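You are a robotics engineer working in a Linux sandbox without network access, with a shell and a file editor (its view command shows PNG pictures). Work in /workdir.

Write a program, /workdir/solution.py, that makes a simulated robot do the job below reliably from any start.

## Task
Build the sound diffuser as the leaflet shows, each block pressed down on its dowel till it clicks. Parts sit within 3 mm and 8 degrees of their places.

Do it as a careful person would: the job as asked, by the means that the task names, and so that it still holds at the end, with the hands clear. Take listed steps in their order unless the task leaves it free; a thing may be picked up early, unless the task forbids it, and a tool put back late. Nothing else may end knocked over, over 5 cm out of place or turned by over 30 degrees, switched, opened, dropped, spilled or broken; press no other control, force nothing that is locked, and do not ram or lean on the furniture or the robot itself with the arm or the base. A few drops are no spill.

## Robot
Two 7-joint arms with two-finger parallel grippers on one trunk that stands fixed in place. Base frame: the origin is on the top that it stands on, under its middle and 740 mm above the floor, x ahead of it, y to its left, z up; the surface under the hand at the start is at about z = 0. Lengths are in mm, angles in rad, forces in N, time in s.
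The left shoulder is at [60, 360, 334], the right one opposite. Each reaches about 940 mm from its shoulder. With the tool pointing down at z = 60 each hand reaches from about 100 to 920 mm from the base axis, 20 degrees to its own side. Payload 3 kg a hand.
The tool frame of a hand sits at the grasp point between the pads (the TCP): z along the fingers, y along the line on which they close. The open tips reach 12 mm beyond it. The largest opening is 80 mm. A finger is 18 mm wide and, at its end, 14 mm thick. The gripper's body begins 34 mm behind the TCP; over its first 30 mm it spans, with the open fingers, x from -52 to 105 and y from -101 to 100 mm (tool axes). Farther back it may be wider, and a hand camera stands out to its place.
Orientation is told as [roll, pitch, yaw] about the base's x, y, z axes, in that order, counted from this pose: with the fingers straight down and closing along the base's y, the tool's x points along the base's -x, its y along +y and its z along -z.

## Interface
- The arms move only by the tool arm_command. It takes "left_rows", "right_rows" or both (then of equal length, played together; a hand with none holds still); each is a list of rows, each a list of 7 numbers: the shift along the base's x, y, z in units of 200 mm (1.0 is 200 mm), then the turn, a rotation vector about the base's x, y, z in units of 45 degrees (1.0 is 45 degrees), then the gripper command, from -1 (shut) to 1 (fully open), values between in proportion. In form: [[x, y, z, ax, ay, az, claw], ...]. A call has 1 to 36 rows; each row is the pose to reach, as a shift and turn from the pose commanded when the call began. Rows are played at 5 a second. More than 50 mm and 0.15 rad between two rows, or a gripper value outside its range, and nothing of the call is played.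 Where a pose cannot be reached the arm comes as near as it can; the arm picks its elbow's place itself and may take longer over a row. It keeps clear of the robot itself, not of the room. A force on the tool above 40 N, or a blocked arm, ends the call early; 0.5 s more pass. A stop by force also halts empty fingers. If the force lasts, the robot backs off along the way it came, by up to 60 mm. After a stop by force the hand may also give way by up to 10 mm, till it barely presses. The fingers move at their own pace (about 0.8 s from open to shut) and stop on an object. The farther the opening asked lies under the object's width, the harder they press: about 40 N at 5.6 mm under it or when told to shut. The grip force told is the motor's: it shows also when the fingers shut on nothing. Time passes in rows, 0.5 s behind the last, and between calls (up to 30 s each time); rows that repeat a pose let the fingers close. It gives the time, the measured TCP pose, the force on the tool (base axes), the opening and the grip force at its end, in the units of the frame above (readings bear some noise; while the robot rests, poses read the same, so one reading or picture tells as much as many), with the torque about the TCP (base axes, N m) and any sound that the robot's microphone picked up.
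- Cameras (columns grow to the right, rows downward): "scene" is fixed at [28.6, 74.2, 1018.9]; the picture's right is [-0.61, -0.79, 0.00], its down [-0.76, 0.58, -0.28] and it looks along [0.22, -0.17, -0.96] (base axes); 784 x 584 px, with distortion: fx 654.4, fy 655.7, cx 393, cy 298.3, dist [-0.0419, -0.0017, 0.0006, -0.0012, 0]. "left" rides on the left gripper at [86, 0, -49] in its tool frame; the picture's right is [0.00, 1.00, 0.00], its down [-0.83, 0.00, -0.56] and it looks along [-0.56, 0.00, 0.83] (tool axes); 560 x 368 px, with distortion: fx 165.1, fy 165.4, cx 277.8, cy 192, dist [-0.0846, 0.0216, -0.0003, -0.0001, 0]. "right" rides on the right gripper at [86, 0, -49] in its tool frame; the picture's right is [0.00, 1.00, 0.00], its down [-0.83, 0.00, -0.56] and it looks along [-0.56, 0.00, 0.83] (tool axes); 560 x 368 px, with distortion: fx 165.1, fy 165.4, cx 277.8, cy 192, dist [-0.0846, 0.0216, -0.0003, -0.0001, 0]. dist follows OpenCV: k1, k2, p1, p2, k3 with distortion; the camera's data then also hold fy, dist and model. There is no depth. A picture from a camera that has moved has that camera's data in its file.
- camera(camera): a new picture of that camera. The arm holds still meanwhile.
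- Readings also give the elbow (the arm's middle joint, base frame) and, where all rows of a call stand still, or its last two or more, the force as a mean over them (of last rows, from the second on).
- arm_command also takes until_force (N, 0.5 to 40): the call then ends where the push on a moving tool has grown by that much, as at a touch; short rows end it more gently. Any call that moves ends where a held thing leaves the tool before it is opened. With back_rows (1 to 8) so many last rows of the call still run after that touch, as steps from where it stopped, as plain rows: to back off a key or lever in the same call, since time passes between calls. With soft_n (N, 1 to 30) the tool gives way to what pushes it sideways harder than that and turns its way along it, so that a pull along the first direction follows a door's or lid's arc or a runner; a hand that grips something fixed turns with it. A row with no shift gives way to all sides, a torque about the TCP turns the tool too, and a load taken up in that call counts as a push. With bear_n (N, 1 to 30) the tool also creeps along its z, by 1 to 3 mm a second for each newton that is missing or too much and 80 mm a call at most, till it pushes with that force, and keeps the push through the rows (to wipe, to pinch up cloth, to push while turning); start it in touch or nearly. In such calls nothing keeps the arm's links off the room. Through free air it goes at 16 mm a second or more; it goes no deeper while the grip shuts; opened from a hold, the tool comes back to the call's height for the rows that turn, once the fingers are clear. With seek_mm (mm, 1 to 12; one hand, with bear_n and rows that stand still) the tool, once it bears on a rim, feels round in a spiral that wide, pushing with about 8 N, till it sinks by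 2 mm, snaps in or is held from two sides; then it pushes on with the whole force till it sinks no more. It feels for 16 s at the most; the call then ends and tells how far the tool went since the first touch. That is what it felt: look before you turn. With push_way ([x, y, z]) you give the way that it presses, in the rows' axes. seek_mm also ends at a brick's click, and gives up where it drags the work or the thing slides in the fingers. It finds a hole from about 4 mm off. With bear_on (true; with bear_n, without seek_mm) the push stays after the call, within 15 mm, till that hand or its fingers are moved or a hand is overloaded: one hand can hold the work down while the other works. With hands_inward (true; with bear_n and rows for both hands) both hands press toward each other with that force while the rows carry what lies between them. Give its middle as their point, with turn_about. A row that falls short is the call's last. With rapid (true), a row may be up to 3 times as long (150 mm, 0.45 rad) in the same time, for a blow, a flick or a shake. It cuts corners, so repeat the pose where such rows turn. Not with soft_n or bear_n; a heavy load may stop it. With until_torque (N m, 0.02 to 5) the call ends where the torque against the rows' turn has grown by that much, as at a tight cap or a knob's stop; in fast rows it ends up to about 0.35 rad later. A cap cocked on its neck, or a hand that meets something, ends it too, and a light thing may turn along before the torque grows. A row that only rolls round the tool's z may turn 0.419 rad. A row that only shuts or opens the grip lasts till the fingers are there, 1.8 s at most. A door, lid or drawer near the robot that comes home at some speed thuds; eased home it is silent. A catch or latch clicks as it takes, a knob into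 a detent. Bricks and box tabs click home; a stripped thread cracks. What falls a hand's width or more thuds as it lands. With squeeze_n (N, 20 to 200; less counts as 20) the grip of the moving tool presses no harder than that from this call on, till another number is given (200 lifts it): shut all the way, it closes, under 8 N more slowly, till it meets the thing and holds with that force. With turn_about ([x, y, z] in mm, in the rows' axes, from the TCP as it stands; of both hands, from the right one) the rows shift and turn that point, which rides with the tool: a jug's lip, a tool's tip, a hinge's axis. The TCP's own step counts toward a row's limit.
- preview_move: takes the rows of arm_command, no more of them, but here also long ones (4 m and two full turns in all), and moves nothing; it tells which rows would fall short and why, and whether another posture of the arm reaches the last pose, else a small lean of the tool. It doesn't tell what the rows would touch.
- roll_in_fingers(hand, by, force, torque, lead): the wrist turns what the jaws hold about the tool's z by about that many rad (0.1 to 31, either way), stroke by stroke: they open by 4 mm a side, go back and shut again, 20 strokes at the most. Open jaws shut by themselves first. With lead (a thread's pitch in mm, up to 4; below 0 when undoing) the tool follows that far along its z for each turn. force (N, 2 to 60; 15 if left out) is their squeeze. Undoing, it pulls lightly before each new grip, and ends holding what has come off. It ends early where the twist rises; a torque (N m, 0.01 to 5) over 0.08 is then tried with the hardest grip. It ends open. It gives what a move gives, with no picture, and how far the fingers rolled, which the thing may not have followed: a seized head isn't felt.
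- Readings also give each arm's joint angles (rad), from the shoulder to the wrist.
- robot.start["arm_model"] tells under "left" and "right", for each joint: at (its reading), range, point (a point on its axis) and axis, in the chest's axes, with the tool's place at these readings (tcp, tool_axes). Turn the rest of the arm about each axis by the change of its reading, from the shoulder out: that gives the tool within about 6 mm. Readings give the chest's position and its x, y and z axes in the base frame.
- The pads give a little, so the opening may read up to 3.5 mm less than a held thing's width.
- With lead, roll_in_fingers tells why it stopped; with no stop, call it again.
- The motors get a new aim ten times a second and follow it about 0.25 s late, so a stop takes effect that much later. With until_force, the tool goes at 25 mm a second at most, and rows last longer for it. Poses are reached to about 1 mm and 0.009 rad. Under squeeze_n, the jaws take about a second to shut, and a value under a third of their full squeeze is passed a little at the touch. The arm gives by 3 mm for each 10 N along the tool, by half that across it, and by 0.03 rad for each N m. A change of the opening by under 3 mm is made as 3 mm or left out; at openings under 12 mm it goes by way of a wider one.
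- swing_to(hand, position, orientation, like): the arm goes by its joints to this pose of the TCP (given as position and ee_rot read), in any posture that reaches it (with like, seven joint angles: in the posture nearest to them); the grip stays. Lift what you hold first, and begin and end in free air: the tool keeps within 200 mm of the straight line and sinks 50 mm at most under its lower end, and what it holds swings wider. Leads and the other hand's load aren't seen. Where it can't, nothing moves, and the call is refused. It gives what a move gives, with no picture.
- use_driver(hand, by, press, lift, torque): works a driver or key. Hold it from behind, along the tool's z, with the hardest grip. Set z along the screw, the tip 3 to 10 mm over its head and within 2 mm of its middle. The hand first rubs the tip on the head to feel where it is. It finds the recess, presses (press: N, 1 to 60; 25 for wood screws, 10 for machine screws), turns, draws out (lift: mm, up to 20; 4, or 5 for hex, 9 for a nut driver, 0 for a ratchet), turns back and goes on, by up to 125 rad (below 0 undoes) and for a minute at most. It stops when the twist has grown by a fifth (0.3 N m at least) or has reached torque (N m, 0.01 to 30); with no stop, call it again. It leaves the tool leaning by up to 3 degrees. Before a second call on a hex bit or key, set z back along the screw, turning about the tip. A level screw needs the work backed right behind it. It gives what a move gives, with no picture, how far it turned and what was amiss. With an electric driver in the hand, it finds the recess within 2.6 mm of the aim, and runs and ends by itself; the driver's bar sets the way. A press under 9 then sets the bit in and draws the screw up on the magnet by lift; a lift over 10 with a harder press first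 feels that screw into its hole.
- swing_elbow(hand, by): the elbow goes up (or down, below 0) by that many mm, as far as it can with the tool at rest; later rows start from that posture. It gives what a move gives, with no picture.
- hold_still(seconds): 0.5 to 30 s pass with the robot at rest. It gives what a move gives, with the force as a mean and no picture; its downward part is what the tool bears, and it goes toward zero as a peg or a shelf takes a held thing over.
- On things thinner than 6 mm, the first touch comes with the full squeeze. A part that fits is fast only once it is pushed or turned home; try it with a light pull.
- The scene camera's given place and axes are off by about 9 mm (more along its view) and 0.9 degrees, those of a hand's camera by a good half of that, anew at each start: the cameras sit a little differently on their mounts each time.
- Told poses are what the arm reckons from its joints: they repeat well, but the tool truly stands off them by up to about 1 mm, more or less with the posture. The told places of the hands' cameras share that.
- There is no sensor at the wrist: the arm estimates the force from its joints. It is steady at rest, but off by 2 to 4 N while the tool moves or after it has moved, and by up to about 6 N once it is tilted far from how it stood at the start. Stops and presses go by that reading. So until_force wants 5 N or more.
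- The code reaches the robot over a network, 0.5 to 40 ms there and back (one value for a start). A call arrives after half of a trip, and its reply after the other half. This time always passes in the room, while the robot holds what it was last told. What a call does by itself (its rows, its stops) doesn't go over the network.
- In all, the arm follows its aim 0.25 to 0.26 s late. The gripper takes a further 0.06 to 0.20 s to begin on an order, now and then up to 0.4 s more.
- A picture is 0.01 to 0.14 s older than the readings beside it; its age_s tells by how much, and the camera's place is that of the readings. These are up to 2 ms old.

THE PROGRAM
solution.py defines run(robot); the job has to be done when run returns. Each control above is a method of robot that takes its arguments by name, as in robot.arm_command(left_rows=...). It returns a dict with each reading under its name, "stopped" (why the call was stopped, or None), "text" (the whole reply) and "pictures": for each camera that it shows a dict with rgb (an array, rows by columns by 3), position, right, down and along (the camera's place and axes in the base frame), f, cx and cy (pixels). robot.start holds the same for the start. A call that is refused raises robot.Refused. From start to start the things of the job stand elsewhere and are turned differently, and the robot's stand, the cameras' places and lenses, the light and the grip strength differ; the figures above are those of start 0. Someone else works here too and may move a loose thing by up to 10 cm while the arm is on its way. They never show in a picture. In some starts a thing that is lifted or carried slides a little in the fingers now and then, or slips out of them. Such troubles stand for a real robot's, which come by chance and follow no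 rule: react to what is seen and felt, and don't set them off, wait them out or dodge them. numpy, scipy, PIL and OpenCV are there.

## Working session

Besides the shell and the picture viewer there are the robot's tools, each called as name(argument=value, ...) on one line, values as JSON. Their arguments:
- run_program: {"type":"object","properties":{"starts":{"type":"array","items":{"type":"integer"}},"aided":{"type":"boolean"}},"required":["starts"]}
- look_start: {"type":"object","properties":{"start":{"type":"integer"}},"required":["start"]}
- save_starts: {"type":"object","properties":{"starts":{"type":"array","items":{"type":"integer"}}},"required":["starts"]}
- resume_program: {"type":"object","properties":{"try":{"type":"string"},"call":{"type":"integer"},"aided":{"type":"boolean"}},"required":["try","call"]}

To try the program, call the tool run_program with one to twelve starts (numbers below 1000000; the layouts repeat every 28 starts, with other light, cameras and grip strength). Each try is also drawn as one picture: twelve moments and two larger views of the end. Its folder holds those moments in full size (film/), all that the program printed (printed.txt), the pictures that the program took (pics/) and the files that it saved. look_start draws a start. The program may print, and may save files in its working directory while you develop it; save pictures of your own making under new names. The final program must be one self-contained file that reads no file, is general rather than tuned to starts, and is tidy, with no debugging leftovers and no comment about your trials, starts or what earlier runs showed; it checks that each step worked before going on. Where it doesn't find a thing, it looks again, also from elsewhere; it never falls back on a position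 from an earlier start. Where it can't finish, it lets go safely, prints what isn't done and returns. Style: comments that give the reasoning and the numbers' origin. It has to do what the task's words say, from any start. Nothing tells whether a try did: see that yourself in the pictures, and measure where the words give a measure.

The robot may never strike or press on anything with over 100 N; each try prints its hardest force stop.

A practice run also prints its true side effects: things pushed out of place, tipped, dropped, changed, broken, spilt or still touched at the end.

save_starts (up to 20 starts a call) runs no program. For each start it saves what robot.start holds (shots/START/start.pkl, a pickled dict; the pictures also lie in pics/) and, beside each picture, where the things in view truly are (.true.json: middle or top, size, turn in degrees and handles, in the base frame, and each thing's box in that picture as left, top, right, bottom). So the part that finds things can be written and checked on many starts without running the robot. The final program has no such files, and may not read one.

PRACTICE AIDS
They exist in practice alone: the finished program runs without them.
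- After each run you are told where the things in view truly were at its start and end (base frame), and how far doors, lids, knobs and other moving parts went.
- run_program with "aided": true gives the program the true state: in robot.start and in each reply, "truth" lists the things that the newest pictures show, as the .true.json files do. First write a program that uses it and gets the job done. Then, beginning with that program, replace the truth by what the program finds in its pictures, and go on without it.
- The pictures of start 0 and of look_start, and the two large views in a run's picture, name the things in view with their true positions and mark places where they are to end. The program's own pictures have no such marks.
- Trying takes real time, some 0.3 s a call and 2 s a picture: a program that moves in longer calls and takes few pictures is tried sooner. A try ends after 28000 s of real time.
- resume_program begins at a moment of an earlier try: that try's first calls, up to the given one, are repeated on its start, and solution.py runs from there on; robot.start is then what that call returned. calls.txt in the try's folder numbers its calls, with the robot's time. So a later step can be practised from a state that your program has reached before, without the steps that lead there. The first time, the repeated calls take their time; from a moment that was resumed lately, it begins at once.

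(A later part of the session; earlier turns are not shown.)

```bash
cd /workdir; grep -n "blocked" runs/016_start0/trace.txt runs/019_start25/trace.txt runs/026_start38/trace.txt | cut -c1-320; echo; n=$(grep -n blocked runs/026_start38/trace.txt | head -1 | cut -d: -f1); sed -n "$((n-70)),$((n+45))p" runs/026_start38/trace.txt | grep -v "pic \|search\|follow\|board\|seated" | cut -c1-260
```

```text
runs/016_start0/trace.txt:240:    475.9 l 28 [ 285.75 -400.2   147.      0.01    0.     -0.  ]  err [ 6.65 68.7  19.5 ] F [-0.9  0.8 -1.6] w 53.9 stopped in row 28 (left hand): the arm was blocked (arm near the other arm); the commanded 
runs/016_start0/trace.txt:241:TROUBLE the left hand stopped on its way (stopped in row 28 (left hand): the arm was blocked (arm near the other arm); the commanded pose is now the measured one)
runs/019_start25/trace.txt:278:    431.4 l 32 [524.51 232.   176.45   0.     0.     1.05]  err [ -1.71  -4.5    2.15 -11.94] F [-1.1  0.3 -2.5] w 37.4 row 32 (left): the arm was blocked (hand on something outside); the comman 
runs/019_start25/trace.txt:279:TROUBLE the left hand stopped on its way (stopped in row 32 (left hand): the arm was blocked (hand on something outside); the commanded pose is now the measured one)
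runs/019_start25/trace.txt:281:    435.1 l 4 [524.51 232.   176.34   0.     0.     1.05]  err [ -2.81  -6.     4.46 -11.24] F [-1.5  1.1 -4.2] w 37.4 row 4 (left): the arm was blocked (hand on something outside); the command 
runs/019_start25/trace.txt:282:TROUBLE the left hand stopped on its way (stopped in row 4 (left hand): the arm was blocked (hand on something outside); the commanded pose is now the measured one)
runs/019_start25/trace.txt:283:    438.0 l 4 [524.51 232.   176.34   0.     0.     1.05]  err [ -3.51  -7.5    5.16 -10.84] F [-1.1 -0.2 -4.4] w 37.4 row 4 (left): the arm was blocked (hand on something outside); the command 
runs/019_start25/trace.txt:284:TROUBLE the left hand stopped on its way (stopped in row 4 (left hand): the arm was blocked (hand on something outside); the commanded pose is now the measured one)
runs/019_start25/trace.txt:285:    441.0 l 4 [524.51 232.   176.34   0.     0.     1.05]  err [ -4.21  -8.9    6.36 -10.62] F [-1.9 -0.4 -3.1] w 37.4 row 4 (left): the arm was blocked (hand on something outside); the command 
runs/019_start25/trace.txt:286:TROUBLE the left hand stopped on its way (stopped in row 4 (left hand): the arm was blocked (hand on something outside); the commanded pose is now the measured one)
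runs/019_start25/trace.txt:287:    444.2 l 4 [524.51 232.   176.34   0.     0.     1.05]  err [ -5.11 -11.2    7.76  -9.92] F [-1.2  0.6 -2.7] w 37.4 row 4 (left): the arm was blocked (hand on something outside); the command 
runs/019_start25/trace.txt:288:TROUBLE the left hand stopped on its way (stopped in row 4 (left hand): the arm was blocked (hand on something outside); the commanded pose is now the measured one)
runs/019_start25/trace.txt:289:    447.3 l 4 [524.51 232.   176.34   0.     0.     1.05]  err [ -5.91 -13.1    8.66  -9.4 ] F [-0.9  0.7 -2.4] w 37.4 row 4 (left): the arm was blocked (hand on something outside); the command 
runs/019_start25/trace.txt:290:TROUBLE the left hand stopped on its way (stopped in row 4 (left hand): the arm was blocked (hand on something outside); the commanded pose is now the measured one)
runs/019_start25/trace.txt:291:    450.6 l 4 [524.51 232.   176.34   0.     0.     1.05]  err [ -6.71 -14.3    9.86  -9.07] F [-1.5  1.  -3. ] w 37.4 row 4 (left): the arm was blocked (hand on something outside); the command 
runs/019_start25/trace.txt:292:TROUBLE the left hand stopped on its way (stopped in row 4 (left hand): the arm was blocked (hand on something outside); the commanded pose is now the measured one)
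runs/019_start25/trace.txt:293:    453.7 l 4 [524.51 232.   176.34   0.     0.     1.05]  err [ -7.51 -15.3   11.06  -8.78] F [-0.6 -0.3 -3.4] w 37.4 row 4 (left): the arm was blocked (hand on something outside); the command 
runs/019_start25/trace.txt:294:TROUBLE the left hand stopped on its way (stopped in row 4 (left hand): the arm was blocked (hand on something outside); the commanded pose is now the measured one)
runs/019_start25/trace.txt:296:    456.8 l 4 [524.51 232.   176.34   0.     0.     1.05]  err [ -7.91 -16.8   11.16  -8.38] F [-1.3 -0.1 -3.8] w 37.4 row 4 (left): the arm was blocked (hand on something outside); the command 
runs/019_start25/trace.txt:297:TROUBLE the left hand stopped on its way (stopped in row 4 (left hand): the arm was blocked (hand on something outside); the commanded pose is now the measured one)
runs/019_start25/trace.txt:298:    459.7 l 4 [524.51 232.   176.34   0.     0.     1.05]  err [ -8.51 -16.8   11.86  -8.29] F [-2.1  0.4 -3.5] w 37.4 row 4 (left): the arm was blocked (hand on something outside); the command 
runs/019_start25/trace.txt:299:TROUBLE the left hand stopped on its way (stopped in row 4 (left hand): the arm was blocked (hand on something outside); the commanded pose is now the measured one)
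runs/019_start25/trace.txt:300:    463.7 l 36 [516.   215.2   81.82  -0.14   0.01   0.98] {'until_force': 10} err [ 0.2  -0.4  85.38  0.  ] F [-1.4  0.3 -0.2] w 37.4 row 9 (left): the arm was blocked; the commanded pose is now the measured  
runs/026_start38/trace.txt:309:    483.9 l 7 [  88.75 -148.74   32.64   -2.09    0.     -0.52] {'until_force': 10} err [ 2.75 -0.66 26.86  0.28] F [ 0.8 -3.4  1. ] w 53.6 row 3 (left): the arm was blocked (forearm on the robot's body); the comma 

    396.0 l 1 [  92.75 -164.02  147.05   -2.62    0.     -0.  ]  err [0.05 0.42 0.05 0.06] F [-0.1 -1.9  1.1] w 53.6  
    400.8 l 21 [  92.75 -164.02   47.03   -2.62    0.     -0.  ] {'until_force': 10} err [ 0.25 -0.18  0.07 -0.06] F [ 0.2 -1.4 -2.1] w 53.6  
    401.6 l 1 [  91.42 -164.51   47.03   -2.61    0.      0.  ]  err [-0.22 -0.19 -0.43 -0.28] F [-0.5 -1.7 -0.4] w 53.6  
    403.1 l 5 [  91.42 -164.51   25.16   -2.61    0.      0.  ] {'until_force': 10} err [-0.02 -0.29 -0.56  0.01] F [-0.7 -1.6  1.8] w 53.6  
    404.4 l 1 [  91.42 -164.51   25.16   -2.61    0.      0.  ]  err [-0.12 -0.29 -0.56  0.01] F [-0.6 -1.7  1.7] w 37.6  
    407.5 l 13 [263.26  19.22 159.9   -1.59   0.     0.  ]  err [ 0.34 -0.12 -0.1   0.13] F [-1.7 -1.5 -1.3] w 37.6  
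  hold [-0.01 -0.16 11.47] pitch 0.34 score 0.77
    408.6 l 1 [263.42  18.09 159.85  -1.59  -0.    -0.01]  err [-0.42 -0.29 -0.05 -0.18] F [-1.5 -0.3 -0.6] w 37.6  
    412.9 l 19 [263.42  18.09  65.97  -1.59  -0.    -0.01] {'until_force': 10} err [ 0.78 -0.39  0.13  0.28] F [-1.2 -1.   0.3] w 37.6  
  hold [ 0.19 -0.38 11.83] pitch 0.63 score 0.85
    413.9 l 1 [263.23  17.62  63.33  -1.59  -0.    -0.01]  err [-0.33 -0.32  0.17 -0.15] F [ 0.4 -0.5  0.9] w 37.6  
    415.5 l 10 [263.23  17.62  40.33  -1.59  -0.    -0.01] {'until_force': 12} err [ 0.07  0.08 15.47 -0.04] F [-0.9 -0.6 -2.1] w 37.6 row 5 (left): F 
    418.6 l 22 [263.12  17.51  30.45  -1.59  -0.    -0.01] {'until_force': 16} err [ 0.28  0.09 15.55  0.01] F [-1.4 -0.4  1. ] w 37.6 row 13 (left): the force on the tool changed by as much as was asked; the  
    420.0 l 4 [263.12  17.51  46.02  -1.59  -0.    -0.01] {'bear_n': 21, 'push_way': [0, 0, -1]} err [ 0.08 -0.31 -0.92  0.02] F [-3.5  4.4 19.7] w 37.6  
    421.3 l 4 [263.2   17.2   45.1   -1.59  -0.    -0.01] {'bear_n': 25, 'push_way': [0, 0, -1]} err [-0.2  -0.1  -1.9   0.18] F [-6.8  2.9 22.7] w 37.6  ['heard: snap']
    422.6 l 4 [263.    17.1   43.2   -1.59   0.    -0.01] {'bear_n': 5, 'push_way': [0, 0, -1]} err [ 0.   0.  -0.1 -0. ] F [-2.5  0.7  3.2] w 37.6  
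    424.5 l 1 [263.    17.1   43.1   -1.59   0.    -0.01]  err [ 0.1   0.   -0.1  -0.11] F [-1.3  0.4  0.6] w 40.8  
    426.2 l 6 [263.    17.1   59.1   -1.59   0.    -0.01]  err [ 0.6   0.9  -1.7  -0.11] F [-1.  -2.1  1.7] w 40.8  
    427.3 l 3 [263.    17.1  147.22  -1.59   0.    -0.01]  err [ 0.7   0.9  -1.42  0.  ] F [-1.5 -2.6 -0.4] w 40.8  
MOVE left honey [465.47 124.19  19.11] [465.47 124.19  32.01  -3.66  -0.     0.  ] 54.0 -> None [  80.   -164.     31.9    -2.09    0.      0.  ] cost 2.7 cpu 131
    444.2 l 18 [465.47 124.19 147.    -3.66  -0.     0.  ]  err [ 1.33  0.91 -1.8  -0.07] F [-0.3 -1.9 -0.3] w 53.8  
    445.1 l 1 [464.72 124.86 146.1   -3.66  -0.    -0.  ]  err [ 0.08  0.24 -0.7   0.16] F [-0.1 -3.3  0.6] w 53.8  
    449.2 l 18 [464.72 124.86  59.56  -3.66  -0.    -0.  ] {'until_force': 10} err [-0.72 -0.16 -0.46  0.16] F [-0.7 -2.   0.4] w 53.8  
    450.1 l 1 [463.91 125.26  59.56  -3.65  -0.     0.  ]  err [ 0.19 -0.66 -0.26 -0.18] F [-0.7 -2.2  0.1] w 53.8  
    451.8 l 6 [463.91 125.26  32.49  -3.65  -0.     0.  ] {'until_force': 10} err [ 0.19 -0.36 -0.09 -0.18] F [-0.2 -1.3  0.8] w 53.8  
    453.1 l 1 [463.91 125.26  32.49  -3.65  -0.     0.  ]  err [-0.31  0.14  0.11 -0.18] F [-0.3 -2.5 -0.1] w 37.6  
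    457.2 l 18 [  80.   -164.    166.9    -2.09    0.      0.  ]  err [-0.2  -0.6  -0.3  -0.09] F [-2.3 -2.8 -1.9] w 37.4  
    461.9 l 21 [  80.   -164.     61.9    -2.09    0.      0.  ] {'until_force': 10} err [ 0.    0.1  -0.2  -0.21] F [-1.3 -2.5  0.4] w 37.4  
  hold [-0.35 -0.29 12.67] pitch 0.29 score 0.84
    462.9 l 1 [  80.45 -163.79   61.9    -2.09   -0.     -0.01]  err [-0.35 -0.01  0.   -0.2 ] F [-1.2 -2.5  0.4] w 37.4  
    466.4 l 16 [  80.45 -163.79   23.67   -2.09   -0.     -0.01] {'until_force': 10} err [ 0.15 -0.31  9.13  0.32] F [ 1.  -2.9  1.8] w 37.4 row 15 (left): the force on the tool changed by as much as was asked; the  
    467.5 l 1 [  80.41 -163.79   32.83   -2.09   -0.     -0.  ]  err [ 0.39  0.59 -0.13  0.34] F [ 0.1 -2.6 -0.2] w 53.6  
    469.2 l 6 [  80.41 -163.79   48.83   -2.09   -0.     -0.  ]  err [ 0.19  0.89 -0.13  0.34] F [ 0.6 -2.7  0.3] w 53.6  
    470.4 l 3 [  80.41 -163.79  147.05   -2.09   -0.     -0.  ]  err [ 0.09  1.09 -0.65  0.34] F [-2.1 -1.9 -0.9] w 53.6  
MOVE left honey [  80.91 -162.76   19.2 ] [  89.02 -148.45   31.72   -2.09    0.     -0.52] 54.0 -> None [541.74 302.84  41.45   2.09   0.     1.05] cost 9.8 cpu 136
    477.1 l 6 [  89.02 -148.45  149.89   -2.09    0.     -0.52]  err [ 0.28  0.85 -0.09  0.23] F [-0.6 -1.6  1.1] w 53.6  
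    477.9 l 1 [  89.74 -148.54  149.85   -2.09   -0.     -0.52]  err [ 0.56  0.24 -0.25  0.25] F [-1.3 -0.6  0.9] w 53.6  
    482.1 l 18 [  89.74 -148.54   63.04   -2.09   -0.     -0.52] {'until_force': 10} err [-0.54 -0.16 -0.74 -0.29] F [-1.4 -2.6  2.5] w 53.6  
    482.9 l 1 [  88.75 -148.74   63.04   -2.09    0.     -0.52]  err [ 0.65 -0.46  0.06  0.17] F [ 0.8 -3.7  1. ] w 53.6  
    483.9 l 7 [  88.75 -148.74   32.64   -2.09    0.     -0.52] {'until_force': 10} err [ 2.75 -0.66 26.86  0.28] F [ 0.8 -3.4  1. ] w 53.6 row 3 (left): the arm was blocked (forearm on the robot's body); the comma 
TROUBLE the hand met something on its way down to a honey block
    485.5 l 4 [  91.5  -149.4   205.     -2.09    0.     -0.52]  err [ 0.1 -0.1 -0.7  0.2] F [-0.8 -2.6  1.3] w 53.6  
    490.6 l 20 [397.23 330.   309.25   0.     0.     0.44]  err [-0.33  0.6   0.15  0.07] F [-2.  -2.6  0.5] w 79.6  
    494.2 l 11 [347.23   0.   339.25   0.     0.     0.44]  err [ 0.27  0.7  -0.35 -0.11] F [-0.8 -0.7  2.5] w 79.6  
    497.8 l 11 [ 322.03 -185.47  304.54   -1.05    0.      0.35]  err [ 0.07 -0.73  0.86  0.2 ] F [-0.3 -0.2  0. ] w 79.6  
    499.9 l 7 [ 170.   -136.18  276.81   -1.57    0.      0.17]  err [-0.5  -0.12 -0.11 -0.3 ] F [-0.8 -1.8 -0.2] w 79.6  
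  lost [('honey', array([  81., -163.,   19.]))]
  tumbled honey pics 68 n 4 [  80.91 -162.76   19.2 ] 130 -> [  80.25 -162.91   16.32] tilt 89 lean 1 score 0.83 8s TRUE d [0.75 0.91 2.68] tilt 90
    514.4 l 7 [ 177.25 -237.39  187.32   -2.09    0.      0.  ]  err [ 0.35 -0.11 -0.42  0.19] F [-1.1 -0.8  1. ] w 79.6  
   PREVIEW left [[177.43, -237.44, 187.11, -2.09, -0.0, 0.0], [80.25, -108.91, 187.32, -1.57, 0.0, 0.0]] [-1.14 -0.45  2.47  1.97  0.37  0.85 -0.96] t: row 2 (row 2: the arm would meet the robot's body; short by 9.0 mm and 0.035 rad; another posture of the arm
    516.5 l 6 [  91.77 -108.44  187.32   -2.09    0.      0.  ]  err [-0.07  0.04  0.58  0.19] F [0.5 0.  0.3] w 79.6  
   PREVIEW left [[91.74, -108.42, 187.61, -2.09, 0.0, -0.0], [-109.05, -191.38, 225.35, -2.62, 0.0, 0.44]] [-0.81  0.    2.31  2.49  0.    0.65 -0.59] t: row 2, 3 (row 2: the arm would meet the robot's body; short by 106.0 mm and 0.332 rad; another posture of 
   PREVIEW left [[91.74, -108.42, 187.61, -2.09, 0.0, -0.0], [-77.16, -157.7, 155.35, -2.09, 0.0, 0.44]] [-0.81  0.    2.31  2.49  0.    0.65 -0.59] t: row 2 (row 2: the arm would meet the robot's body; short by 175.0 mm and 0.436 rad; another posture of the a
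   PREVIEW left [[91.74, -108.42, 187.61, -2.09, 0.0, -0.0], [-116.68, -162.91, 225.35, -3.14, 0.0, 0.44]] [-0.81  0.    2.31  2.49  0.    0.65 -0.59] t: row 2, 3 (row 2: the arm would meet the robot's body; short by 105.0 mm and 0.541 rad; another posture of 
    522.1 l 19 [  68.41 -162.11  187.32   -4.19    0.      0.  ]  err [-0.01 -0.59 -0.02 -0.31] F [0.  0.6 1.7] w 79.6  
  tumbled honey pics 71 n 7 [  80.25 -162.91   16.32] 45 -> [  81.29 -162.07   19.47] tilt 90 lean 1 score 0.70 7s TRUE d [-0.29  0.07 -0.47] tilt 90
STOCK [0, 0, 0, 0] 7 21s d(360,194,53)0.72/3.3 d(360,-324,53)0.70/3.3 d(360,120,53)0.68/7.0 d(360,269,53)0.66/2.7 d(360,-400,52)0.62/1.8 r(285,120,41)0.77/8.6 r(360,-249,41)0.75/5.3 r(285,-400,40)0.64/1.4 h(285,195,28)0.83/5.4 h(285,270,29)0.75/2.9 h(285,-249,
    543.5 l 36 [379.46 364.75 342.52  -0.77   0.     0.  ]  err [ 0.34 -0.05 -0.22  0.11] F [ 0.5 -2.1  0.4] w 79.6  
    546.0 l 10 [420.  560.  400.    0.5   0.    0. ]  err [ 0.2  -0.2   0.2   0.34] F [-1.9 -2.1 -0.2] w 79.6  
   swing left [-1.63  0.4   0.06  1.45  0.    1.3   0.  ] [-1.62  0.4   0.05  1.45  0.    1.3  -0.  ] None
   swing right [-0.51 -0.46  0.    2.36  0.    1.24 -0.01] [-0.52 -0.46  0.01  2.36  0.01  1.24 -0.01] None
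MOVE right honey [  81.29 -162.07   19.47] [  89.65 -147.85   31.92    4.19   -0.01   -0.53] 54.0 -> None [114.84 130.26  41.45   0.52   0.     1.05] cost 10.1 cpu 165
    562.9 r 36 [ 282.16 -181.21  170.71    3.81   -0.01   -0.48]  err [ 0.34 -0.89 -0.61 -0.04] F [-1.7  0.3 -0.4] w 53.6  
```

```bash
cd /workdir; cat dev/o1.py; for r in runs/026_* runs/02[0-5]_* runs/019_*; do [ -f $r/trace.txt ] && grep "^MOVE" $r/trace.txt | grep -- "-> None" | sed "s|^|$(basename $r) |" ; done | cut -c1-230 | awk '{print}' | head -120
```

```text
import sys,time,pickle,os
os.environ['OMP_NUM_THREADS']=os.environ['OPENBLAS_NUM_THREADS']='1'
from main import *; from data import *
cv2.setNumThreads(1)
np.set_printoptions(precision=1,suppress=True,linewidth=170)
class Fake:
    class Refused(Exception): pass
    start=pickle.load(open('/workdir/shots/0/start.pkl','rb'))
def mkview(l,arm):
    arm.reply=l['read']; pose=arm.measured()
    return View(l['pic'],arm.calibration,[p.carried(pose[:3],tool_axes(pose)) for p in gripper(80)])
def setup(s):
    B=Builder(Fake); L=log(s); views=[]; t=[time.time()]
    for k,arm in enumerate(B.arms):
        own=[mkview(L[8*k+i],arm) for i in range(1,8)]
        count,place=max((find_dowels(v) for v in own[1:4]),key=lambda f:f[0])
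        place=calibrate(own[1:],place); views+=own
        arm.reply=L[8*(1-k)+3]['read']
    t.append(time.time())
    B.bench.board=Board(place); lf=read_leaflet(views); t.append(time.time())
    ok=B.suits_dowels(lf[0],views); B.bench.board.design,B.bench.leaflet=lf[0],[lf[1]]
    B.list_blocks(views); full=not any(B.bench.lacks(k) for k in HEIGHT); extra=''; B.search=lambda k,v,iv: iv.append(0); B.use=lambda *a:0; B.look_from=lambda *a:[]; B.survey(views)
    t.append(time.time())
    d=''.join((k or '-')[0] for k in lf[0]); T=full_truth(s); err=[]
    for k,c,y,tl in T:
        e=min([np.linalg.norm(b.centre-c) for b in B.bench.blocks if b.kind==k] or [99]); err.append(e)
    bl=B.bench.blocks
    print(s,d=='hdprhr-hdpprd-rdhphd',ok,full,extra,len(bl),'err %.1f'%max(err),'minscore',*['%.2f'%min([b.score for b in bl if b.kind==k] or [0]) for k in HEIGHT],'sure',np.array([b.sure*(1 if b.axes[2,2]>-.5 else -1) for b in bl if abs(b.axes[2,2])<.5]),'%.1f'%min(b.sure*b.axes[2,2] for b in bl if abs(b.axes[2,2])>.5),len(B.bench.spots),np.diff(t),flush=True)
    return B,views
if __name__=='__main__':
  os.makedirs('../data/bench',exist_ok=True)
  for s in map(int,sys.argv[1:]):
    B,views=setup(s); pickle.dump((B.bench.board,B.bench.leaflet,B.bench.blocks,B.bench.spots,None),open(f'../data/bench/{s}.pkl','wb'))
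    v=views[1]; im=cv2.resize(v.rgb,None,fx=2,fy=2)[...,::-1].clip(0,255).astype(np.uint8).copy()
    for b in B.bench.blocks+B.bench.leaflet+[B.bench.board.slab()]:
        p=b.edges(3)[0]
        for u in v.project(p[v.sees(p,[b])])*2+.5: cv2.circle(im,tuple(u.astype(int).tolist()),0,(0,255,0))
    for u in v.project(B.bench.spots)*2: cv2.circle(im,tuple(u.astype(int).tolist()),2,(255,0,255),-1)
    cv2.imwrite(f'../data/bench/{s}.png',im[50:600,100:1020])
026_start30 MOVE right red [285.1  220.39  42.27] [285.1  220.39  73.67   3.09  -0.    -0.  ] 54.0 -> None [464.   304.    68.9    2.62   0.     0.  ] cost 2.6 cpu 92
026_start30 MOVE left honey [285.07 370.77  29.71] [285.36 382.28  47.16   1.55   0.     1.05] 46.0 -> None [ 200.49 -164.     42.45   -3.14    0.      1.05] cost 11.6 cpu 134
026_start33 MOVE left red [ 285.16 -325.31   40.75] [ 285.16 -325.31   78.15   -3.08    0.     -0.  ] 54.0 -> None [464.   148.    74.9   -0.52   0.     0.  ] cost 4.4 cpu 148
026_start33 MOVE left pale [ 210.02 -325.15   16.  ] [ 210.77 -325.12   28.3    -3.1     0.     -0.26] 46.0 -> None [128.   111.25  24.8   -4.71   0.    -0.26] cost 11.1 cpu 151
026_start33 MOVE right honey [234.45 104.32  22.55] [233.7  104.37  35.35   3.07  -0.     0.26] 54.0 -> None [127.35 148.38  31.8    2.62   0.     0.26] cost 3.2 cpu 206
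026_start33 MOVE right honey [128.95 147.97  18.27] [143.14 139.65  30.78   2.61   0.    -0.52] 54.0 -> None [102.84 118.26  41.45   0.52   0.     1.05] cost 6.6 cpu 212
026_start33 MOVE left red [ 284.63 -400.42   40.13] [ 284.63 -400.42   71.53   -3.17    0.     -0.  ] 54.0 -> None [464.   256.    68.9   -3.14   0.    -0.  ] cost 3.2 cpu 249
026_start33 MOVE right honey [ 209.78 -400.4    27.58] [ 202.83 -400.44   51.63    0.01   -0.      0.79] 54.0 -> None [121.98 144.53  49.05   0.52   0.     0.79] cost 7.2 cpu 255
026_start37 MOVE right pale [132.69 204.13  19.08] [132.88 204.08  31.98   2.13   0.01  -0.01] 41.0 -> None [ 500.  -296.    31.9   -0.     0.     0. ] cost 1.9 cpu 215
026_start37 MOVE right pale [ 498.69 -296.41   19.3 ] [ 498.82 -306.58   31.67    1.58   -0.     -0.61] 54.0 -> None [ 470.19 -258.72   22.66   -1.05    0.      0.96] cost 11.0 cpu 219
026_start37 MOVE left red [ 285.46 -325.37   41.5 ] [ 285.46 -325.37   78.9    -3.08    0.     -0.  ] 54.0 -> None [ 464.   -248.     74.9    -1.57    0.      0.  ] cost 4.6 cpu 266
026_start37 MOVE left red [ 280.07 -315.52   41.72] [ 280.07 -315.52   79.12   -3.2     0.      0.  ] 54.0 -> None [ 464.   -248.     74.9    -1.57    0.      0.  ] cost 4.6 cpu 294
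026_start37 MOVE left pale [ 210.61 -325.29   16.47] [ 211.36 -325.26   28.77   -3.09    0.     -0.26] 46.0 -> None [ 524.   -331.25   24.8    -1.57    0.     -0.26] cost 11.0 cpu 299
026_start37 MOVE right honey [100.22 121.43  19.49] [100.22 121.43  32.39   2.     0.    -0.  ] 66.0 -> None [ 512.   -344.     31.9     3.14    0.      0.  ] cost 1.7 cpu 352
026_start37 MOVE right honey [ 513.14 -342.83   18.42] [ 513.05 -359.28   30.93    1.57    0.     -0.52] 54.0 -> None [ 524.   -344.51   41.45   -1.57    0.      1.05] cost 6.5 cpu 359
026_start37 MOVE left red [ 285.63 -400.31   41.84] [ 285.63 -400.31   73.24   -3.13    0.      0.  ] 54.0 -> None [ 524.   -284.     68.9    -3.14    0.      0.  ] cost 3.2 cpu 394
026_start37 MOVE right honey [ 210.52 -400.46   28.63] [ 203.57 -400.55   52.68    0.01   -0.      0.79] 54.0 -> None [ 512.   -373.05   49.05   -1.57    0.      0.79] cost 7.3 cpu 399
026_start38 MOVE right honey [195.33 191.54  22.91] [195.33 191.54  35.81   1.67   0.    -0.  ] 54.0 -> None [464.   124.    31.9    2.62   0.     0.  ] cost 2.1 cpu 70
026_start38 MOVE left red [ 285.57 -324.89   41.19] [ 285.57 -324.89   78.59   -3.07    0.     -0.  ] 54.0 -> None [464.   232.    74.9   -0.52   0.    -0.  ] cost 4.4 cpu 112
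026_start38 MOVE left pale [ 210.63 -324.9    16.01] [ 211.38 -324.87   28.31   -3.1     0.     -0.26] 46.0 -> None [  92.65 -163.62   24.8    -2.62    0.     -0.26] cost 11.3 cpu 115
026_start38 MOVE left honey [465.47 124.19  19.11] [465.47 124.19  32.01  -3.66  -0.     0.  ] 54.0 -> None [  80.   -164.     31.9    -2.09    0.      0.  ] cost 2.7 cpu 131
026_start38 MOVE left honey [  80.91 -162.76   19.2 ] [  89.02 -148.45   31.72   -2.09    0.     -0.52] 54.0 -> None [541.74 302.84  41.45   2.09   0.     1.05] cost 9.8 cpu 136
026_start38 MOVE right honey [  81.29 -162.07   19.47] [  89.65 -147.85   31.92    4.19   -0.01   -0.53] 54.0 -> None [114.84 130.26  41.45   0.52   0.     1.05] cost 10.1 cpu 165
026_start38 MOVE left red [ 285.29 -400.13   40.86] [ 285.29 -400.13   72.26   -3.14    0.      0.  ] 54.0 -> None [548.   184.    68.9   -0.52   0.     0.  ] cost 3.2 cpu 228
026_start38 MOVE right honey [ 210.18 -399.85   28.59] [ 203.23 -399.86   52.64    0.      0.      0.79] 54.0 -> None [ 97.05 160.    49.05   0.     0.     0.79] cost 7.2 cpu 233
026_start42 MOVE left red [ 284.67 -325.29   41.29] [ 284.67 -325.29   78.69   -3.07    0.     -0.  ] 54.0 -> None [464.   172.    74.9   -0.52   0.    -0.  ] cost 4.4 cpu 111
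026_start42 MOVE left dark [ 360.08 -327.63   51.18] [ 360.08 -327.62   95.08   -1.51    0.     -0.  ] 54.0 -> None [524.   256.    93.9   -1.05   0.     0.  ] cost 2.7 cpu 121
026_start42 MOVE left red [ 284.92 -400.85   40.52] [ 284.92 -400.85   71.92   -3.13    0.     -0.  ] 54.0 -> None [440.   256.    68.9   -3.14   0.    -0.  ] cost 3.2 cpu 130
026_start42 MOVE right honey [ 209.67 -400.6    28.3 ] [ 202.73 -400.71   52.36    0.02   -0.      0.79] 54.0 -> None [ 85.98 132.53  49.05   0.52   0.     0.79] cost 7.3 cpu 142
026_start42 MOVE left honey [ 284.9  -249.9    29.75] [ 284.9  -249.9    48.65   -3.07    0.      0.  ] 54.0 -> None [ 416.   -176.     43.9     0.52    0.     -0.  ] cost 2.7 cpu 150
026_start42 MOVE right pale [ 223.87 -276.58   17.04] [ 223.58 -274.36   28.4     1.65   -0.01    0.87] 54.0 -> None [ 465.11 -405.92   23.86   -1.05    0.      0.87] cost 7.2 cpu 154
026_start42 MOVE right honey [197.04 205.42  22.17] [197.04 205.42  35.07   3.1    0.    -0.  ] 54.0 -> None [416.   -56.    31.9   -0.52   0.     0.  ] cost 2.4 cpu 208
026_start42 MOVE left honey [415.37 -55.83  18.86] [401.14 -47.57  37.37  -0.53  -0.    -0.52] 54.0 -> None [208.87 -76.22  86.45  -1.05   0.     1.05] cost 11.6 cpu 214
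026_start42 MOVE right honey [ 47.02 236.92  19.28] [ 44.67 220.57  31.7    1.42   0.    -0.53] 54.0 -> None [328.69  -1.32 101.51   2.09   0.    -0.52] cost 7.0 cpu 298
026_start42 MOVE right honey [320.21  13.04  89.75] [311.59  27.95 107.61   2.1    0.     0.87] 54.0 -> None [131.47 151.07  42.22   2.62   0.    -0.7 ] cost 10.8 cpu 304
026_start43 MOVE left red [ 286.11 -325.03   41.28] [ 286.11 -325.03   78.68   -3.07    0.     -0.  ] 54.0 -> None [464.   196.    74.9   -3.14   0.     0.  ] cost 4.5 cpu 113
026_start43 MOVE right red [ 285.89 -400.13   41.39] [ 286.03 -411.5    71.55   -1.56    0.      0.96] 46.0 -> None [ 500.   -415.38   67.66   -1.57    0.      0.96] cost 11.2 cpu 157
026_start43 MOVE left red [ 297.93 -353.67   41.89] [ 297.79 -353.37   73.29   -3.07    0.01    0.  ] 54.0 -> None [464.   196.    68.9   -3.14   0.    -0.  ] cost 3.0 cpu 163
026_start43 MOVE right honey [ 210.72 -399.88   28.73] [ 203.78 -399.95   52.78    0.01   -0.      0.79] 54.0 -> None [554.95 256.    49.05   3.14   0.     0.79] cost 7.4 cpu 172
026_start43 MOVE left pale [ 210.79 -325.63   16.08] [ 203.26 -326.16   28.09   -3.07    0.     -0.52] 54.0 -> None [  48.45 -140.     24.51   -3.14    0.     -0.52] cost 13.0 cpu 176
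026_start43 MOVE right honey [107.45  85.7   19.08] [107.45  85.7   31.98   4.07  -0.     0.  ] 54.0 -> None [128.   172.    31.9   -0.52   0.     0.  ] cost 2.4 cpu 234
026_start43 MOVE right honey [127.97 172.02  19.19] [142.21 163.8   31.7    2.62   0.    -0.52] 54.0 -> None [211.49 136.    41.45   3.14   0.     1.05] cost 6.6 cpu 240
026_start47 MOVE right pale [119.63 213.6   14.24] [115.9  220.16  26.25   2.09   0.    -0.52] 54.0 -> None [ 515.77 -325.46   24.51    1.05    0.     -0.52] cost 11.9 cpu 76
026_start47 MOVE right honey [284.47 320.14  29.41] [275.47 320.34  54.31  -0.02   0.    -0.  ] 54.0 -> None [507.5  296.21  49.9    1.05   0.    -0.  ] cost 7.2 cpu 185
026_start47 MOVE right pale [209.21 319.86  17.53] [200.96 319.83  29.83   3.14  -0.    -0.26] 54.0 -> None [ 524.   -323.75   24.8     1.57    0.     -0.26] cost 7.4 cpu 190
026_start47 MOVE right pale [201.93 318.04  17.2 ] [194.29 317.88  29.16   3.15  -0.01  -0.52] 54.0 -> None [ 536.   -312.45   24.51    1.57    0.     -0.52] cost 13.1 cpu 357
026_start47 MOVE left red [ 285.43 -275.13   42.55] [ 285.43 -275.13   79.95   -3.06    0.     -0.  ] 54.0 -> None [440.   256.    74.9   -3.14   0.     0.  ] cost 4.3 cpu 406
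026_start47 MOVE left red [ 285.04 -349.79   41.94] [ 285.04 -349.79   73.34   -3.12    0.     -0.  ] 54.0 -> None [ 440.   -320.     68.9    -3.14    0.      0.  ] cost 3.0 cpu 410
026_start47 MOVE left pale [ 209.78 -276.71   15.21] [ 220.22 -276.14   27.22    0.05   -0.      0.52] 46.0 -> None [ 126.45 -176.     24.51    0.      0.      0.52] cost 15.7 cpu 412
026_start47 MOVE right honey [ 91.66 142.3   18.8 ] [ 91.66 142.3   31.7    3.11  -0.    -0.  ] 66.0 -> None [404.   -68.    31.9    0.52   0.     0.  ] cost 2.1 cpu 430
026_start47 MOVE right honey [403.05 -68.72  18.34] [403.05 -68.72  31.24   0.53   0.    -0.  ] 66.0 -> None [200.   196.    31.9    2.09   0.     0.  ] cost 2.0 cpu 449
026_start47 MOVE right honey [201.35 191.44  22.01] [200.7  191.07  34.81   3.67   0.     0.26] 54.0 -> None [104.75 -68.    31.8    0.     0.     0.26] cost 3.7 cpu 461
026_start47 MOVE right honey [192.05 190.07  27.23] [180.69 181.9   42.45   0.61   0.01  -0.35] 54.0 -> None [ 536.   -332.51   41.45   -1.57    0.      1.05] cost 7.2 cpu 520
026_start48 MOVE left red [ 285.37 -326.04   42.26] [ 285.38 -326.03   79.66   -3.07    0.     -0.  ] 54.0 -> None [464.   244.    74.9   -0.52   0.    -0.  ] cost 4.5 cpu 101
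026_start48 MOVE left pale [ 210.04 -326.69   16.45] [ 210.79 -326.66   28.75   -3.1     0.     -0.26] 46.0 -> None [  92.65 -163.62   24.8    -2.62    0.     -0.26] cost 11.4 cpu 108
026_start48 MOVE left pale [  54.36 -108.93   12.84] [  71.   -103.93   24.01    0.29   -0.      0.96] 54.0 -> None [227.52 -53.28  81.38  -1.57   0.    -0.61] cost 17.2 cpu 234
026_start48 MOVE left pale [227.84 -65.02  64.43] [227.87 -75.39  76.65  -4.71  -0.    -0.7 ] 54.0 -> None [104.22 136.    22.86   0.     0.     0.87] cost 9.0 cpu 236
026_start48 MOVE right honey [200.16 178.13  20.63] [200.16 178.13  33.53   3.11   0.     0.  ] 54.0 -> None [116.   100.    31.9    3.67   0.     0.  ] cost 2.4 cpu 252
026_start48 MOVE right honey [116.8  100.47  18.94] [131.12 108.57  31.45   3.66   0.    -0.52] 54.0 -> None [ 512.   -368.51   41.45   -1.57    0.      1.05] cost 6.9 cpu 259
026_start48 MOVE left red [ 285.19 -400.87   42.31] [ 285.19 -400.87   73.71   -3.13   -0.     -0.  ] 54.0 -> None [ 284.   -332.     68.9    -3.14    0.      0.  ] cost 3.2 cpu 281
026_start48 MOVE left honey [ 209.91 -401.     29.54] [ 202.36 -401.08   48.06   -3.13    0.     -0.52] 54.0 -> None [554.54 264.23  43.51  -0.52   0.    -0.52] cost 10.5 cpu 285
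026_start48 MOVE left dark [ 360.64 -401.21   54.21] [ 360.56 -400.47   98.01   -1.47   -0.     -0.26] 54.0 -> None [ 464.   -355.25   93.8    -1.57    0.     -0.26] cost 4.0 cpu 324
026_start48 MOVE left red [ 284.71 -332.05   41.35] [ 284.71 -332.05   72.75   -3.14    0.      0.  ] 54.0 -> None [548.   268.    68.9   -0.52   0.    -0.  ] cost 3.0 cpu 336
026_start48 MOVE right honey [ 215.96 -416.5    24.69] [ 238.63 -416.27   37.04    3.14    0.02   -0.61] 54.0 -> None [122.19 122.72  47.66   1.05   0.     0.96] cost 7.9 cpu 339
026_start48 MOVE right honey [158.52  59.98  25.99] [155.85  54.93  43.66   1.1   -0.     0.13] 66.0 -> None [ 93.45 160.    37.51   0.     0.     0.52] cost 6.2 cpu 374
026_start48 MOVE left honey [ 91.68 159.78  18.36] [ 91.95 143.33  36.87  -4.7   -0.    -0.52] 54.0 -> None [349.86 -15.26 111.45  -1.57   0.     1.05] cost 11.3 cpu 386
026_start51 MOVE right red [285.54 120.23  40.95] [285.54 120.23  72.35   3.09   0.     0.  ] 54.0 -> None [ 464.   -332.     68.9     0.52    0.     -0.  ] cost 2.4 cpu 161
026_start51 MOVE left red [ 285.43 -325.55   41.82] [ 285.44 -325.55   79.22   -3.09    0.     -0.  ] 54.0 -> None [464.   280.    74.9   -0.52   0.    -0.  ] cost 4.4 cpu 169
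026_start51 MOVE left pale [ 209.75 -325.63   15.84] [ 210.5  -325.61   28.14   -3.11    0.     -0.26] 46.0 -> None [  92.65 -163.62   24.8    -2.62    0.     -0.26] cost 11.2 cpu 172
026_start51 MOVE right honey [64.09 92.29 20.16] [64.13 93.04 32.96  4.66 -0.   -0.26] 54.0 -> None [212.75 136.    31.8    3.14   0.    -0.26] cost 3.7 cpu 249
026_start51 MOVE right honey [212.5  136.77  23.83] [195.28 136.86  35.69   3.14  -0.     0.87] 54.0 -> None [138.27 166.07  42.22   2.62   0.    -0.7 ] cost 8.4 cpu 255
026_start51 MOVE left red [ 285.52 -400.88   40.94] [ 285.52 -400.88   72.34   -3.13   -0.     -0.  ] 54.0 -> None [548.   316.    68.9   -0.52   0.     0.  ] cost 3.2 cpu 352
026_start51 MOVE right honey [ 210.1  -400.81   28.51] [ 203.15 -400.92   52.56    0.02    0.      0.79] 54.0 -> None [218.95 160.    49.05   3.14   0.     0.79] cost 7.3 cpu 365
026_start53 MOVE right red [291.72 124.4   40.48] [291.72 124.4   71.88   3.09   0.     0.  ] 54.0 -> None [464.   148.    68.9    2.62   0.     0.  ] cost 2.4 cpu 118
026_start53 MOVE right red [239.62 119.67  41.64] [239.61 119.71  73.04   3.08   0.     0.  ] 54.0 -> None [464.   148.    68.9    2.62   0.    -0.  ] cost 2.2 cpu 155
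026_start53 MOVE left red [ 285.88 -325.62   40.35] [ 285.88 -325.62   77.75   -3.08    0.     -0.  ] 54.0 -> None [500.   244.    74.9   -1.05   0.     0.  ] cost 4.4 cpu 168
026_start53 MOVE left pale [ 211.55 -325.72   15.62] [ 212.3  -325.69   27.92   -3.1     0.     -0.26] 46.0 -> None [  80.65 -128.38   24.8    -3.67    0.     -0.26] cost 11.7 cpu 173
026_start53 MOVE left honey [122.49 224.02  20.01] [124.57 223.23  31.87  -0.36   0.     0.87] 66.0 -> None [ 274.92 -136.19   75.86   -3.14    0.      0.87] cost 4.8 cpu 215
026_start53 MOVE left honey [ 278.01 -136.29   63.29] [ 278.12 -119.84   75.8    -1.58   -0.     -0.52] 54.0 -> None [212.   195.49  41.45  -1.57   0.     1.05] cost 6.5 cpu 218
026_start53 MOVE left red [ 285.38 -400.8    40.05] [ 285.38 -400.8    71.45   -3.15    0.     -0.  ] 54.0 -> None [ 284.   -320.     68.9    -3.14    0.     -0.  ] cost 3.2 cpu 307
026_start53 MOVE left honey [ 210.86 -400.25   28.07] [ 203.32 -400.49   46.58   -3.11    0.     -0.52] 54.0 -> None [220.22 166.54  43.51  -4.19   0.    -0.52] cost 10.5 cpu 311
026_start56 MOVE left red [ 285.84 -325.37   40.36] [ 285.84 -325.37   77.76   -3.09    0.     -0.  ] 54.0 -> None [ 464.   -284.     74.9    -2.62    0.      0.  ] cost 4.5 cpu 208
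026_start56 MOVE left pale [ 210.77 -325.64   15.19] [ 211.52 -325.59   27.49   -3.09    0.     -0.26] 46.0 -> None [  80.65 -128.38   24.8    -3.67    0.     -0.26] cost 12.0 cpu 211
026_start56 MOVE right honey [129.68  98.07  19.93] [129.68  98.07  32.83   3.71  -0.     0.  ] 54.0 -> None [ 524.   -368.     31.9    -1.57    0.      0.  ] cost 2.3 cpu 238
026_start56 MOVE right honey [ 524.16 -366.28   18.36] [ 524.28 -382.73   30.87    1.58   -0.     -0.52] 54.0 -> None [ 512.   -380.51   41.45   -1.57    0.      1.05] cost 6.6 cpu 245
026_start56 MOVE left red [ 285.82 -399.85   40.46] [ 285.82 -399.85   71.86   -3.14    0.     -0.  ] 54.0 -> None [548.   316.    68.9   -0.52   0.     0.  ] cost 3.2 cpu 364
026_start56 MOVE right honey [ 210.65 -400.05   28.01] [ 203.7  -400.03   52.06   -0.     -0.      0.79] 54.0 -> None [ 512.   -361.05   49.05   -1.57    0.      0.79] cost 7.4 cpu 370
026_start60 MOVE left red [ 285.2  -326.57   41.15] [ 285.21 -326.57   78.55   -3.07    0.     -0.  ] 54.0 -> None [ 464.   -296.     74.9    -2.62    0.      0.  ] cost 4.4 cpu 127
026_start60 MOVE left pale [ 209.81 -326.48   15.87] [ 210.56 -326.44   28.17   -3.1     0.     -0.26] 46.0 -> None [ 104.38 -139.35   24.8    -2.09    0.     -0.26] cost 11.4 cpu 130
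026_start60 MOVE right honey [62.32 90.03 19.38] [62.68 90.68 32.18  4.2   0.   -0.26] 54.0 -> None [ 300.29 -153.38   76.8     2.09    0.     -0.26] cost 3.5 cpu 225
026_start60 MOVE right honey [ 300.53 -153.     64.37] [ 291.94 -138.07   76.24    2.09    0.      0.87] 54.0 -> None [133.93 161.73  42.22   2.09   0.    -0.7 ] cost 7.5 cpu 229
026_start60 MOVE left red [ 284.64 -401.6    41.03] [ 284.64 -401.6    72.43   -3.12   -0.     -0.  ] 54.0 -> None [452.   292.    68.9   -3.14   0.     0.  ] cost 3.2 cpu 305
026_start60 MOVE right honey [ 209.27 -401.36   28.04] [ 202.32 -401.47   52.09    0.02   -0.      0.79] 54.0 -> None [121.05 172.    49.05   0.     0.     0.79] cost 6.9 cpu 311
020_start10 MOVE right honey [194.78 190.97  22.7 ] [194.78 190.97  35.6    1.66  -0.    -0.  ] 54.0 -> None [464.   124.    31.9    2.62   0.     0.  ] cost 2.1 cpu 84
020_start10 MOVE right pale [ 72.04 154.97  19.07] [ 72.04 154.97  31.97   4.2   -0.     0.  ] 41.0 -> None [524.   160.    31.9    0.52   0.     0.  ] cost 2.7 cpu 119
020_start10 MOVE left pale [523.85 160.23  19.6 ] [518.78 169.04  31.98  -1.05   0.    -0.61] 54.0 -> None [500.   124.38  22.66   1.57   0.     0.96] cost 10.8 cpu 121
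020_start10 MOVE left pale [464.48 182.77  13.25] [474.15 196.16  25.17  -2.2    0.    -0.53] 54.0 -> None [524.   292.01  35.45   1.57   0.     1.05] cost 11.1 cpu 144
020_start22 MOVE left pale [332.94   8.72  22.34] [332.88  12.83  42.46  -1.55  -0.     0.06] 54.0 -> None [ 121.86 -126.15   35.86   -1.05    0.      0.87] cost 11.8 cpu 152
020_start22 MOVE left pale [ 114.72 -115.79   17.26] [ 115.47 -117.03   29.77   -1.02    0.      0.52] 54.0 -> None [524.   458.55  31.51  -1.57   0.     0.52] cost 4.9 cpu 170
020_start22 MOVE left pale [524.13 461.16  17.65] [524.07 471.32  30.02  -1.57   0.    -0.61] 54.0 -> None [524.   472.38  22.66   1.57   0.     0.96] cost 12.1 cpu 176
020_start22 MOVE right red [304.88 323.16  41.24] [304.88 323.16  72.64   3.11  -0.     0.  ] 54.0 -> None [ 500.   -212.     68.9     0.52    0.      0.  ] cost 3.0 cpu 319
020_start22 MOVE right honey [301.42 397.57  29.01] [292.42 397.5   53.91   0.01   0.     0.  ] 54.0 -> None [203.  -80.   49.9   0.    0.    0. ] cost 6.7 cpu 340
020_start22 MOVE left honey [298.99 473.69  28.61] [298.52 485.19  46.06   1.61  -0.     1.05] 46.0 -> None [524.   375.51  42.45   1.57   0.     1.05] cost 11.2 cpu 343
020_start22 MOVE left pale [214.76 409.52  16.69] [209.68 404.77  28.24   0.75   0.     0.79] 54.0 -> None [ 85.05 124.    24.05   0.     0.     0.79] cost 12.4 cpu 357
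020_start22 MOVE left honey [563.84 452.39  17.27] [548.   456.85  29.78  -0.27   0.    -0.52] 54.0 -> None [524.   460.51  41.45   1.57   0.     1.05] cost 7.0 cpu 382
020_start22 MOVE left honey [118.46 465.93  19.61] [131.07 477.66  31.47   0.75   0.     0.87] 54.0 -> None [294.59  36.99  75.86  -1.57   0.     0.87] cost 6.7 cpu 406
020_start22 MOVE left honey [294.92  54.67  62.38] [294.8   71.12  74.89  -1.56   0.    -0.52] 54.0 -> None [294.59  41.7   86.45  -1.57   0.     1.05] cost 5.9 cpu 409
020_start22 MOVE left honey [306.   -19.17  28.24] [299.31  -7.94  43.76  -1.13   0.08  -0.07] 54.0 -> None [294.84  70.29  76.8   -1.57   0.    -0.26] cost 5.3 cpu 484
020_start22 MOVE left honey [294.34  54.27  63.87] [294.29  37.82  76.39  -4.72  -0.    -0.52] 54.0 -> None [248.   400.51  41.45   1.57   0.     1.05] cost 7.4 cpu 486
020_start22 MOVE left honey [248.68  81.96  49.6 ] [255.61  80.95  69.13  -3.25  -0.01  -0.02] 54.0 -> None [ 199.62 -116.     41.66   -3.14    0.      0.96] cost 6.8 cpu 723
020_start22 MOVE left dark [ 359.26 -124.93   53.52] [ 359.26 -124.92   97.42   -1.54    0.     -0.  ] 54.0 -> None [524.   448.    93.9   -0.52   0.    -0.  ] cost 2.0 cpu 818
020_start22 MOVE right red [360.16 -49.58  41.47] [360.16 -49.58  72.87   1.61   0.     0.  ] 54.0 -> None [260.   364.    68.9    2.62   0.    -0.  ] cost 1.4 cpu 824
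020_start22 MOVE right honey [300.58 -32.67  28.78] [300.61 -33.86  41.55   1.21   0.03   0.12] 54.0 -> None [334.04  56.36 101.8    1.57   0.     0.26] cost 2.7 cpu 838
020_start22 MOVE right honey [333.63  57.21  90.6 ] [333.59  73.66 103.12   4.71   0.    -0.52] 54.0 -> None [ 212.   -103.49   41.45    1.57    0.      1.05] cost 7.8 cpu 840
020_start22 MOVE left dark [523.1  449.13  49.19] [522.16 449.53  92.71  -0.49   0.    -0.51] 54.0 -> None [ 272.   -126.55   93.51   -1.57    0.     -0.52] cost 3.7 cpu 926
020_start25 MOVE right red [291.82 123.24  41.33] [291.82 123.24  72.73   3.08   0.    -0.  ] 54.0 -> None [464.   148.    68.9    2.62   0.    -0.  ] cost 2.4 cpu 114
020_start25 MOVE left red [ 284.98 -325.71   41.24] [ 284.99 -325.71   78.64   -3.08    0.     -0.  ] 54.0 -> None [500.   256.    74.9   -1.05   0.    -0.  ] cost 4.6 cpu 162
020_start25 MOVE left red [ 285.24 -401.1    41.55] [ 285.24 -401.1    72.95   -3.14   -0.     -0.  ] 54.0 -> None [ 284.   -320.     68.9    -3.67    0.      0.  ] cost 3.2 cpu 186
020_start25 MOVE left red [ 285.1  -322.11   42.24] [ 285.07 -322.01   73.64   -0.52   -0.     -0.  ] 54.0 -> None [  92.   -140.     68.9    -2.09    0.     -0.  ] cost 3.2 cpu 223
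020_start25 MOVE left red [ 290.96 -329.84   42.12] [ 290.89 -329.73   73.52   -3.59    0.      0.  ] 54.0 -> None [  68.   -152.     68.9    -2.09    0.      0.  ] cost 3.2 cpu 254
```

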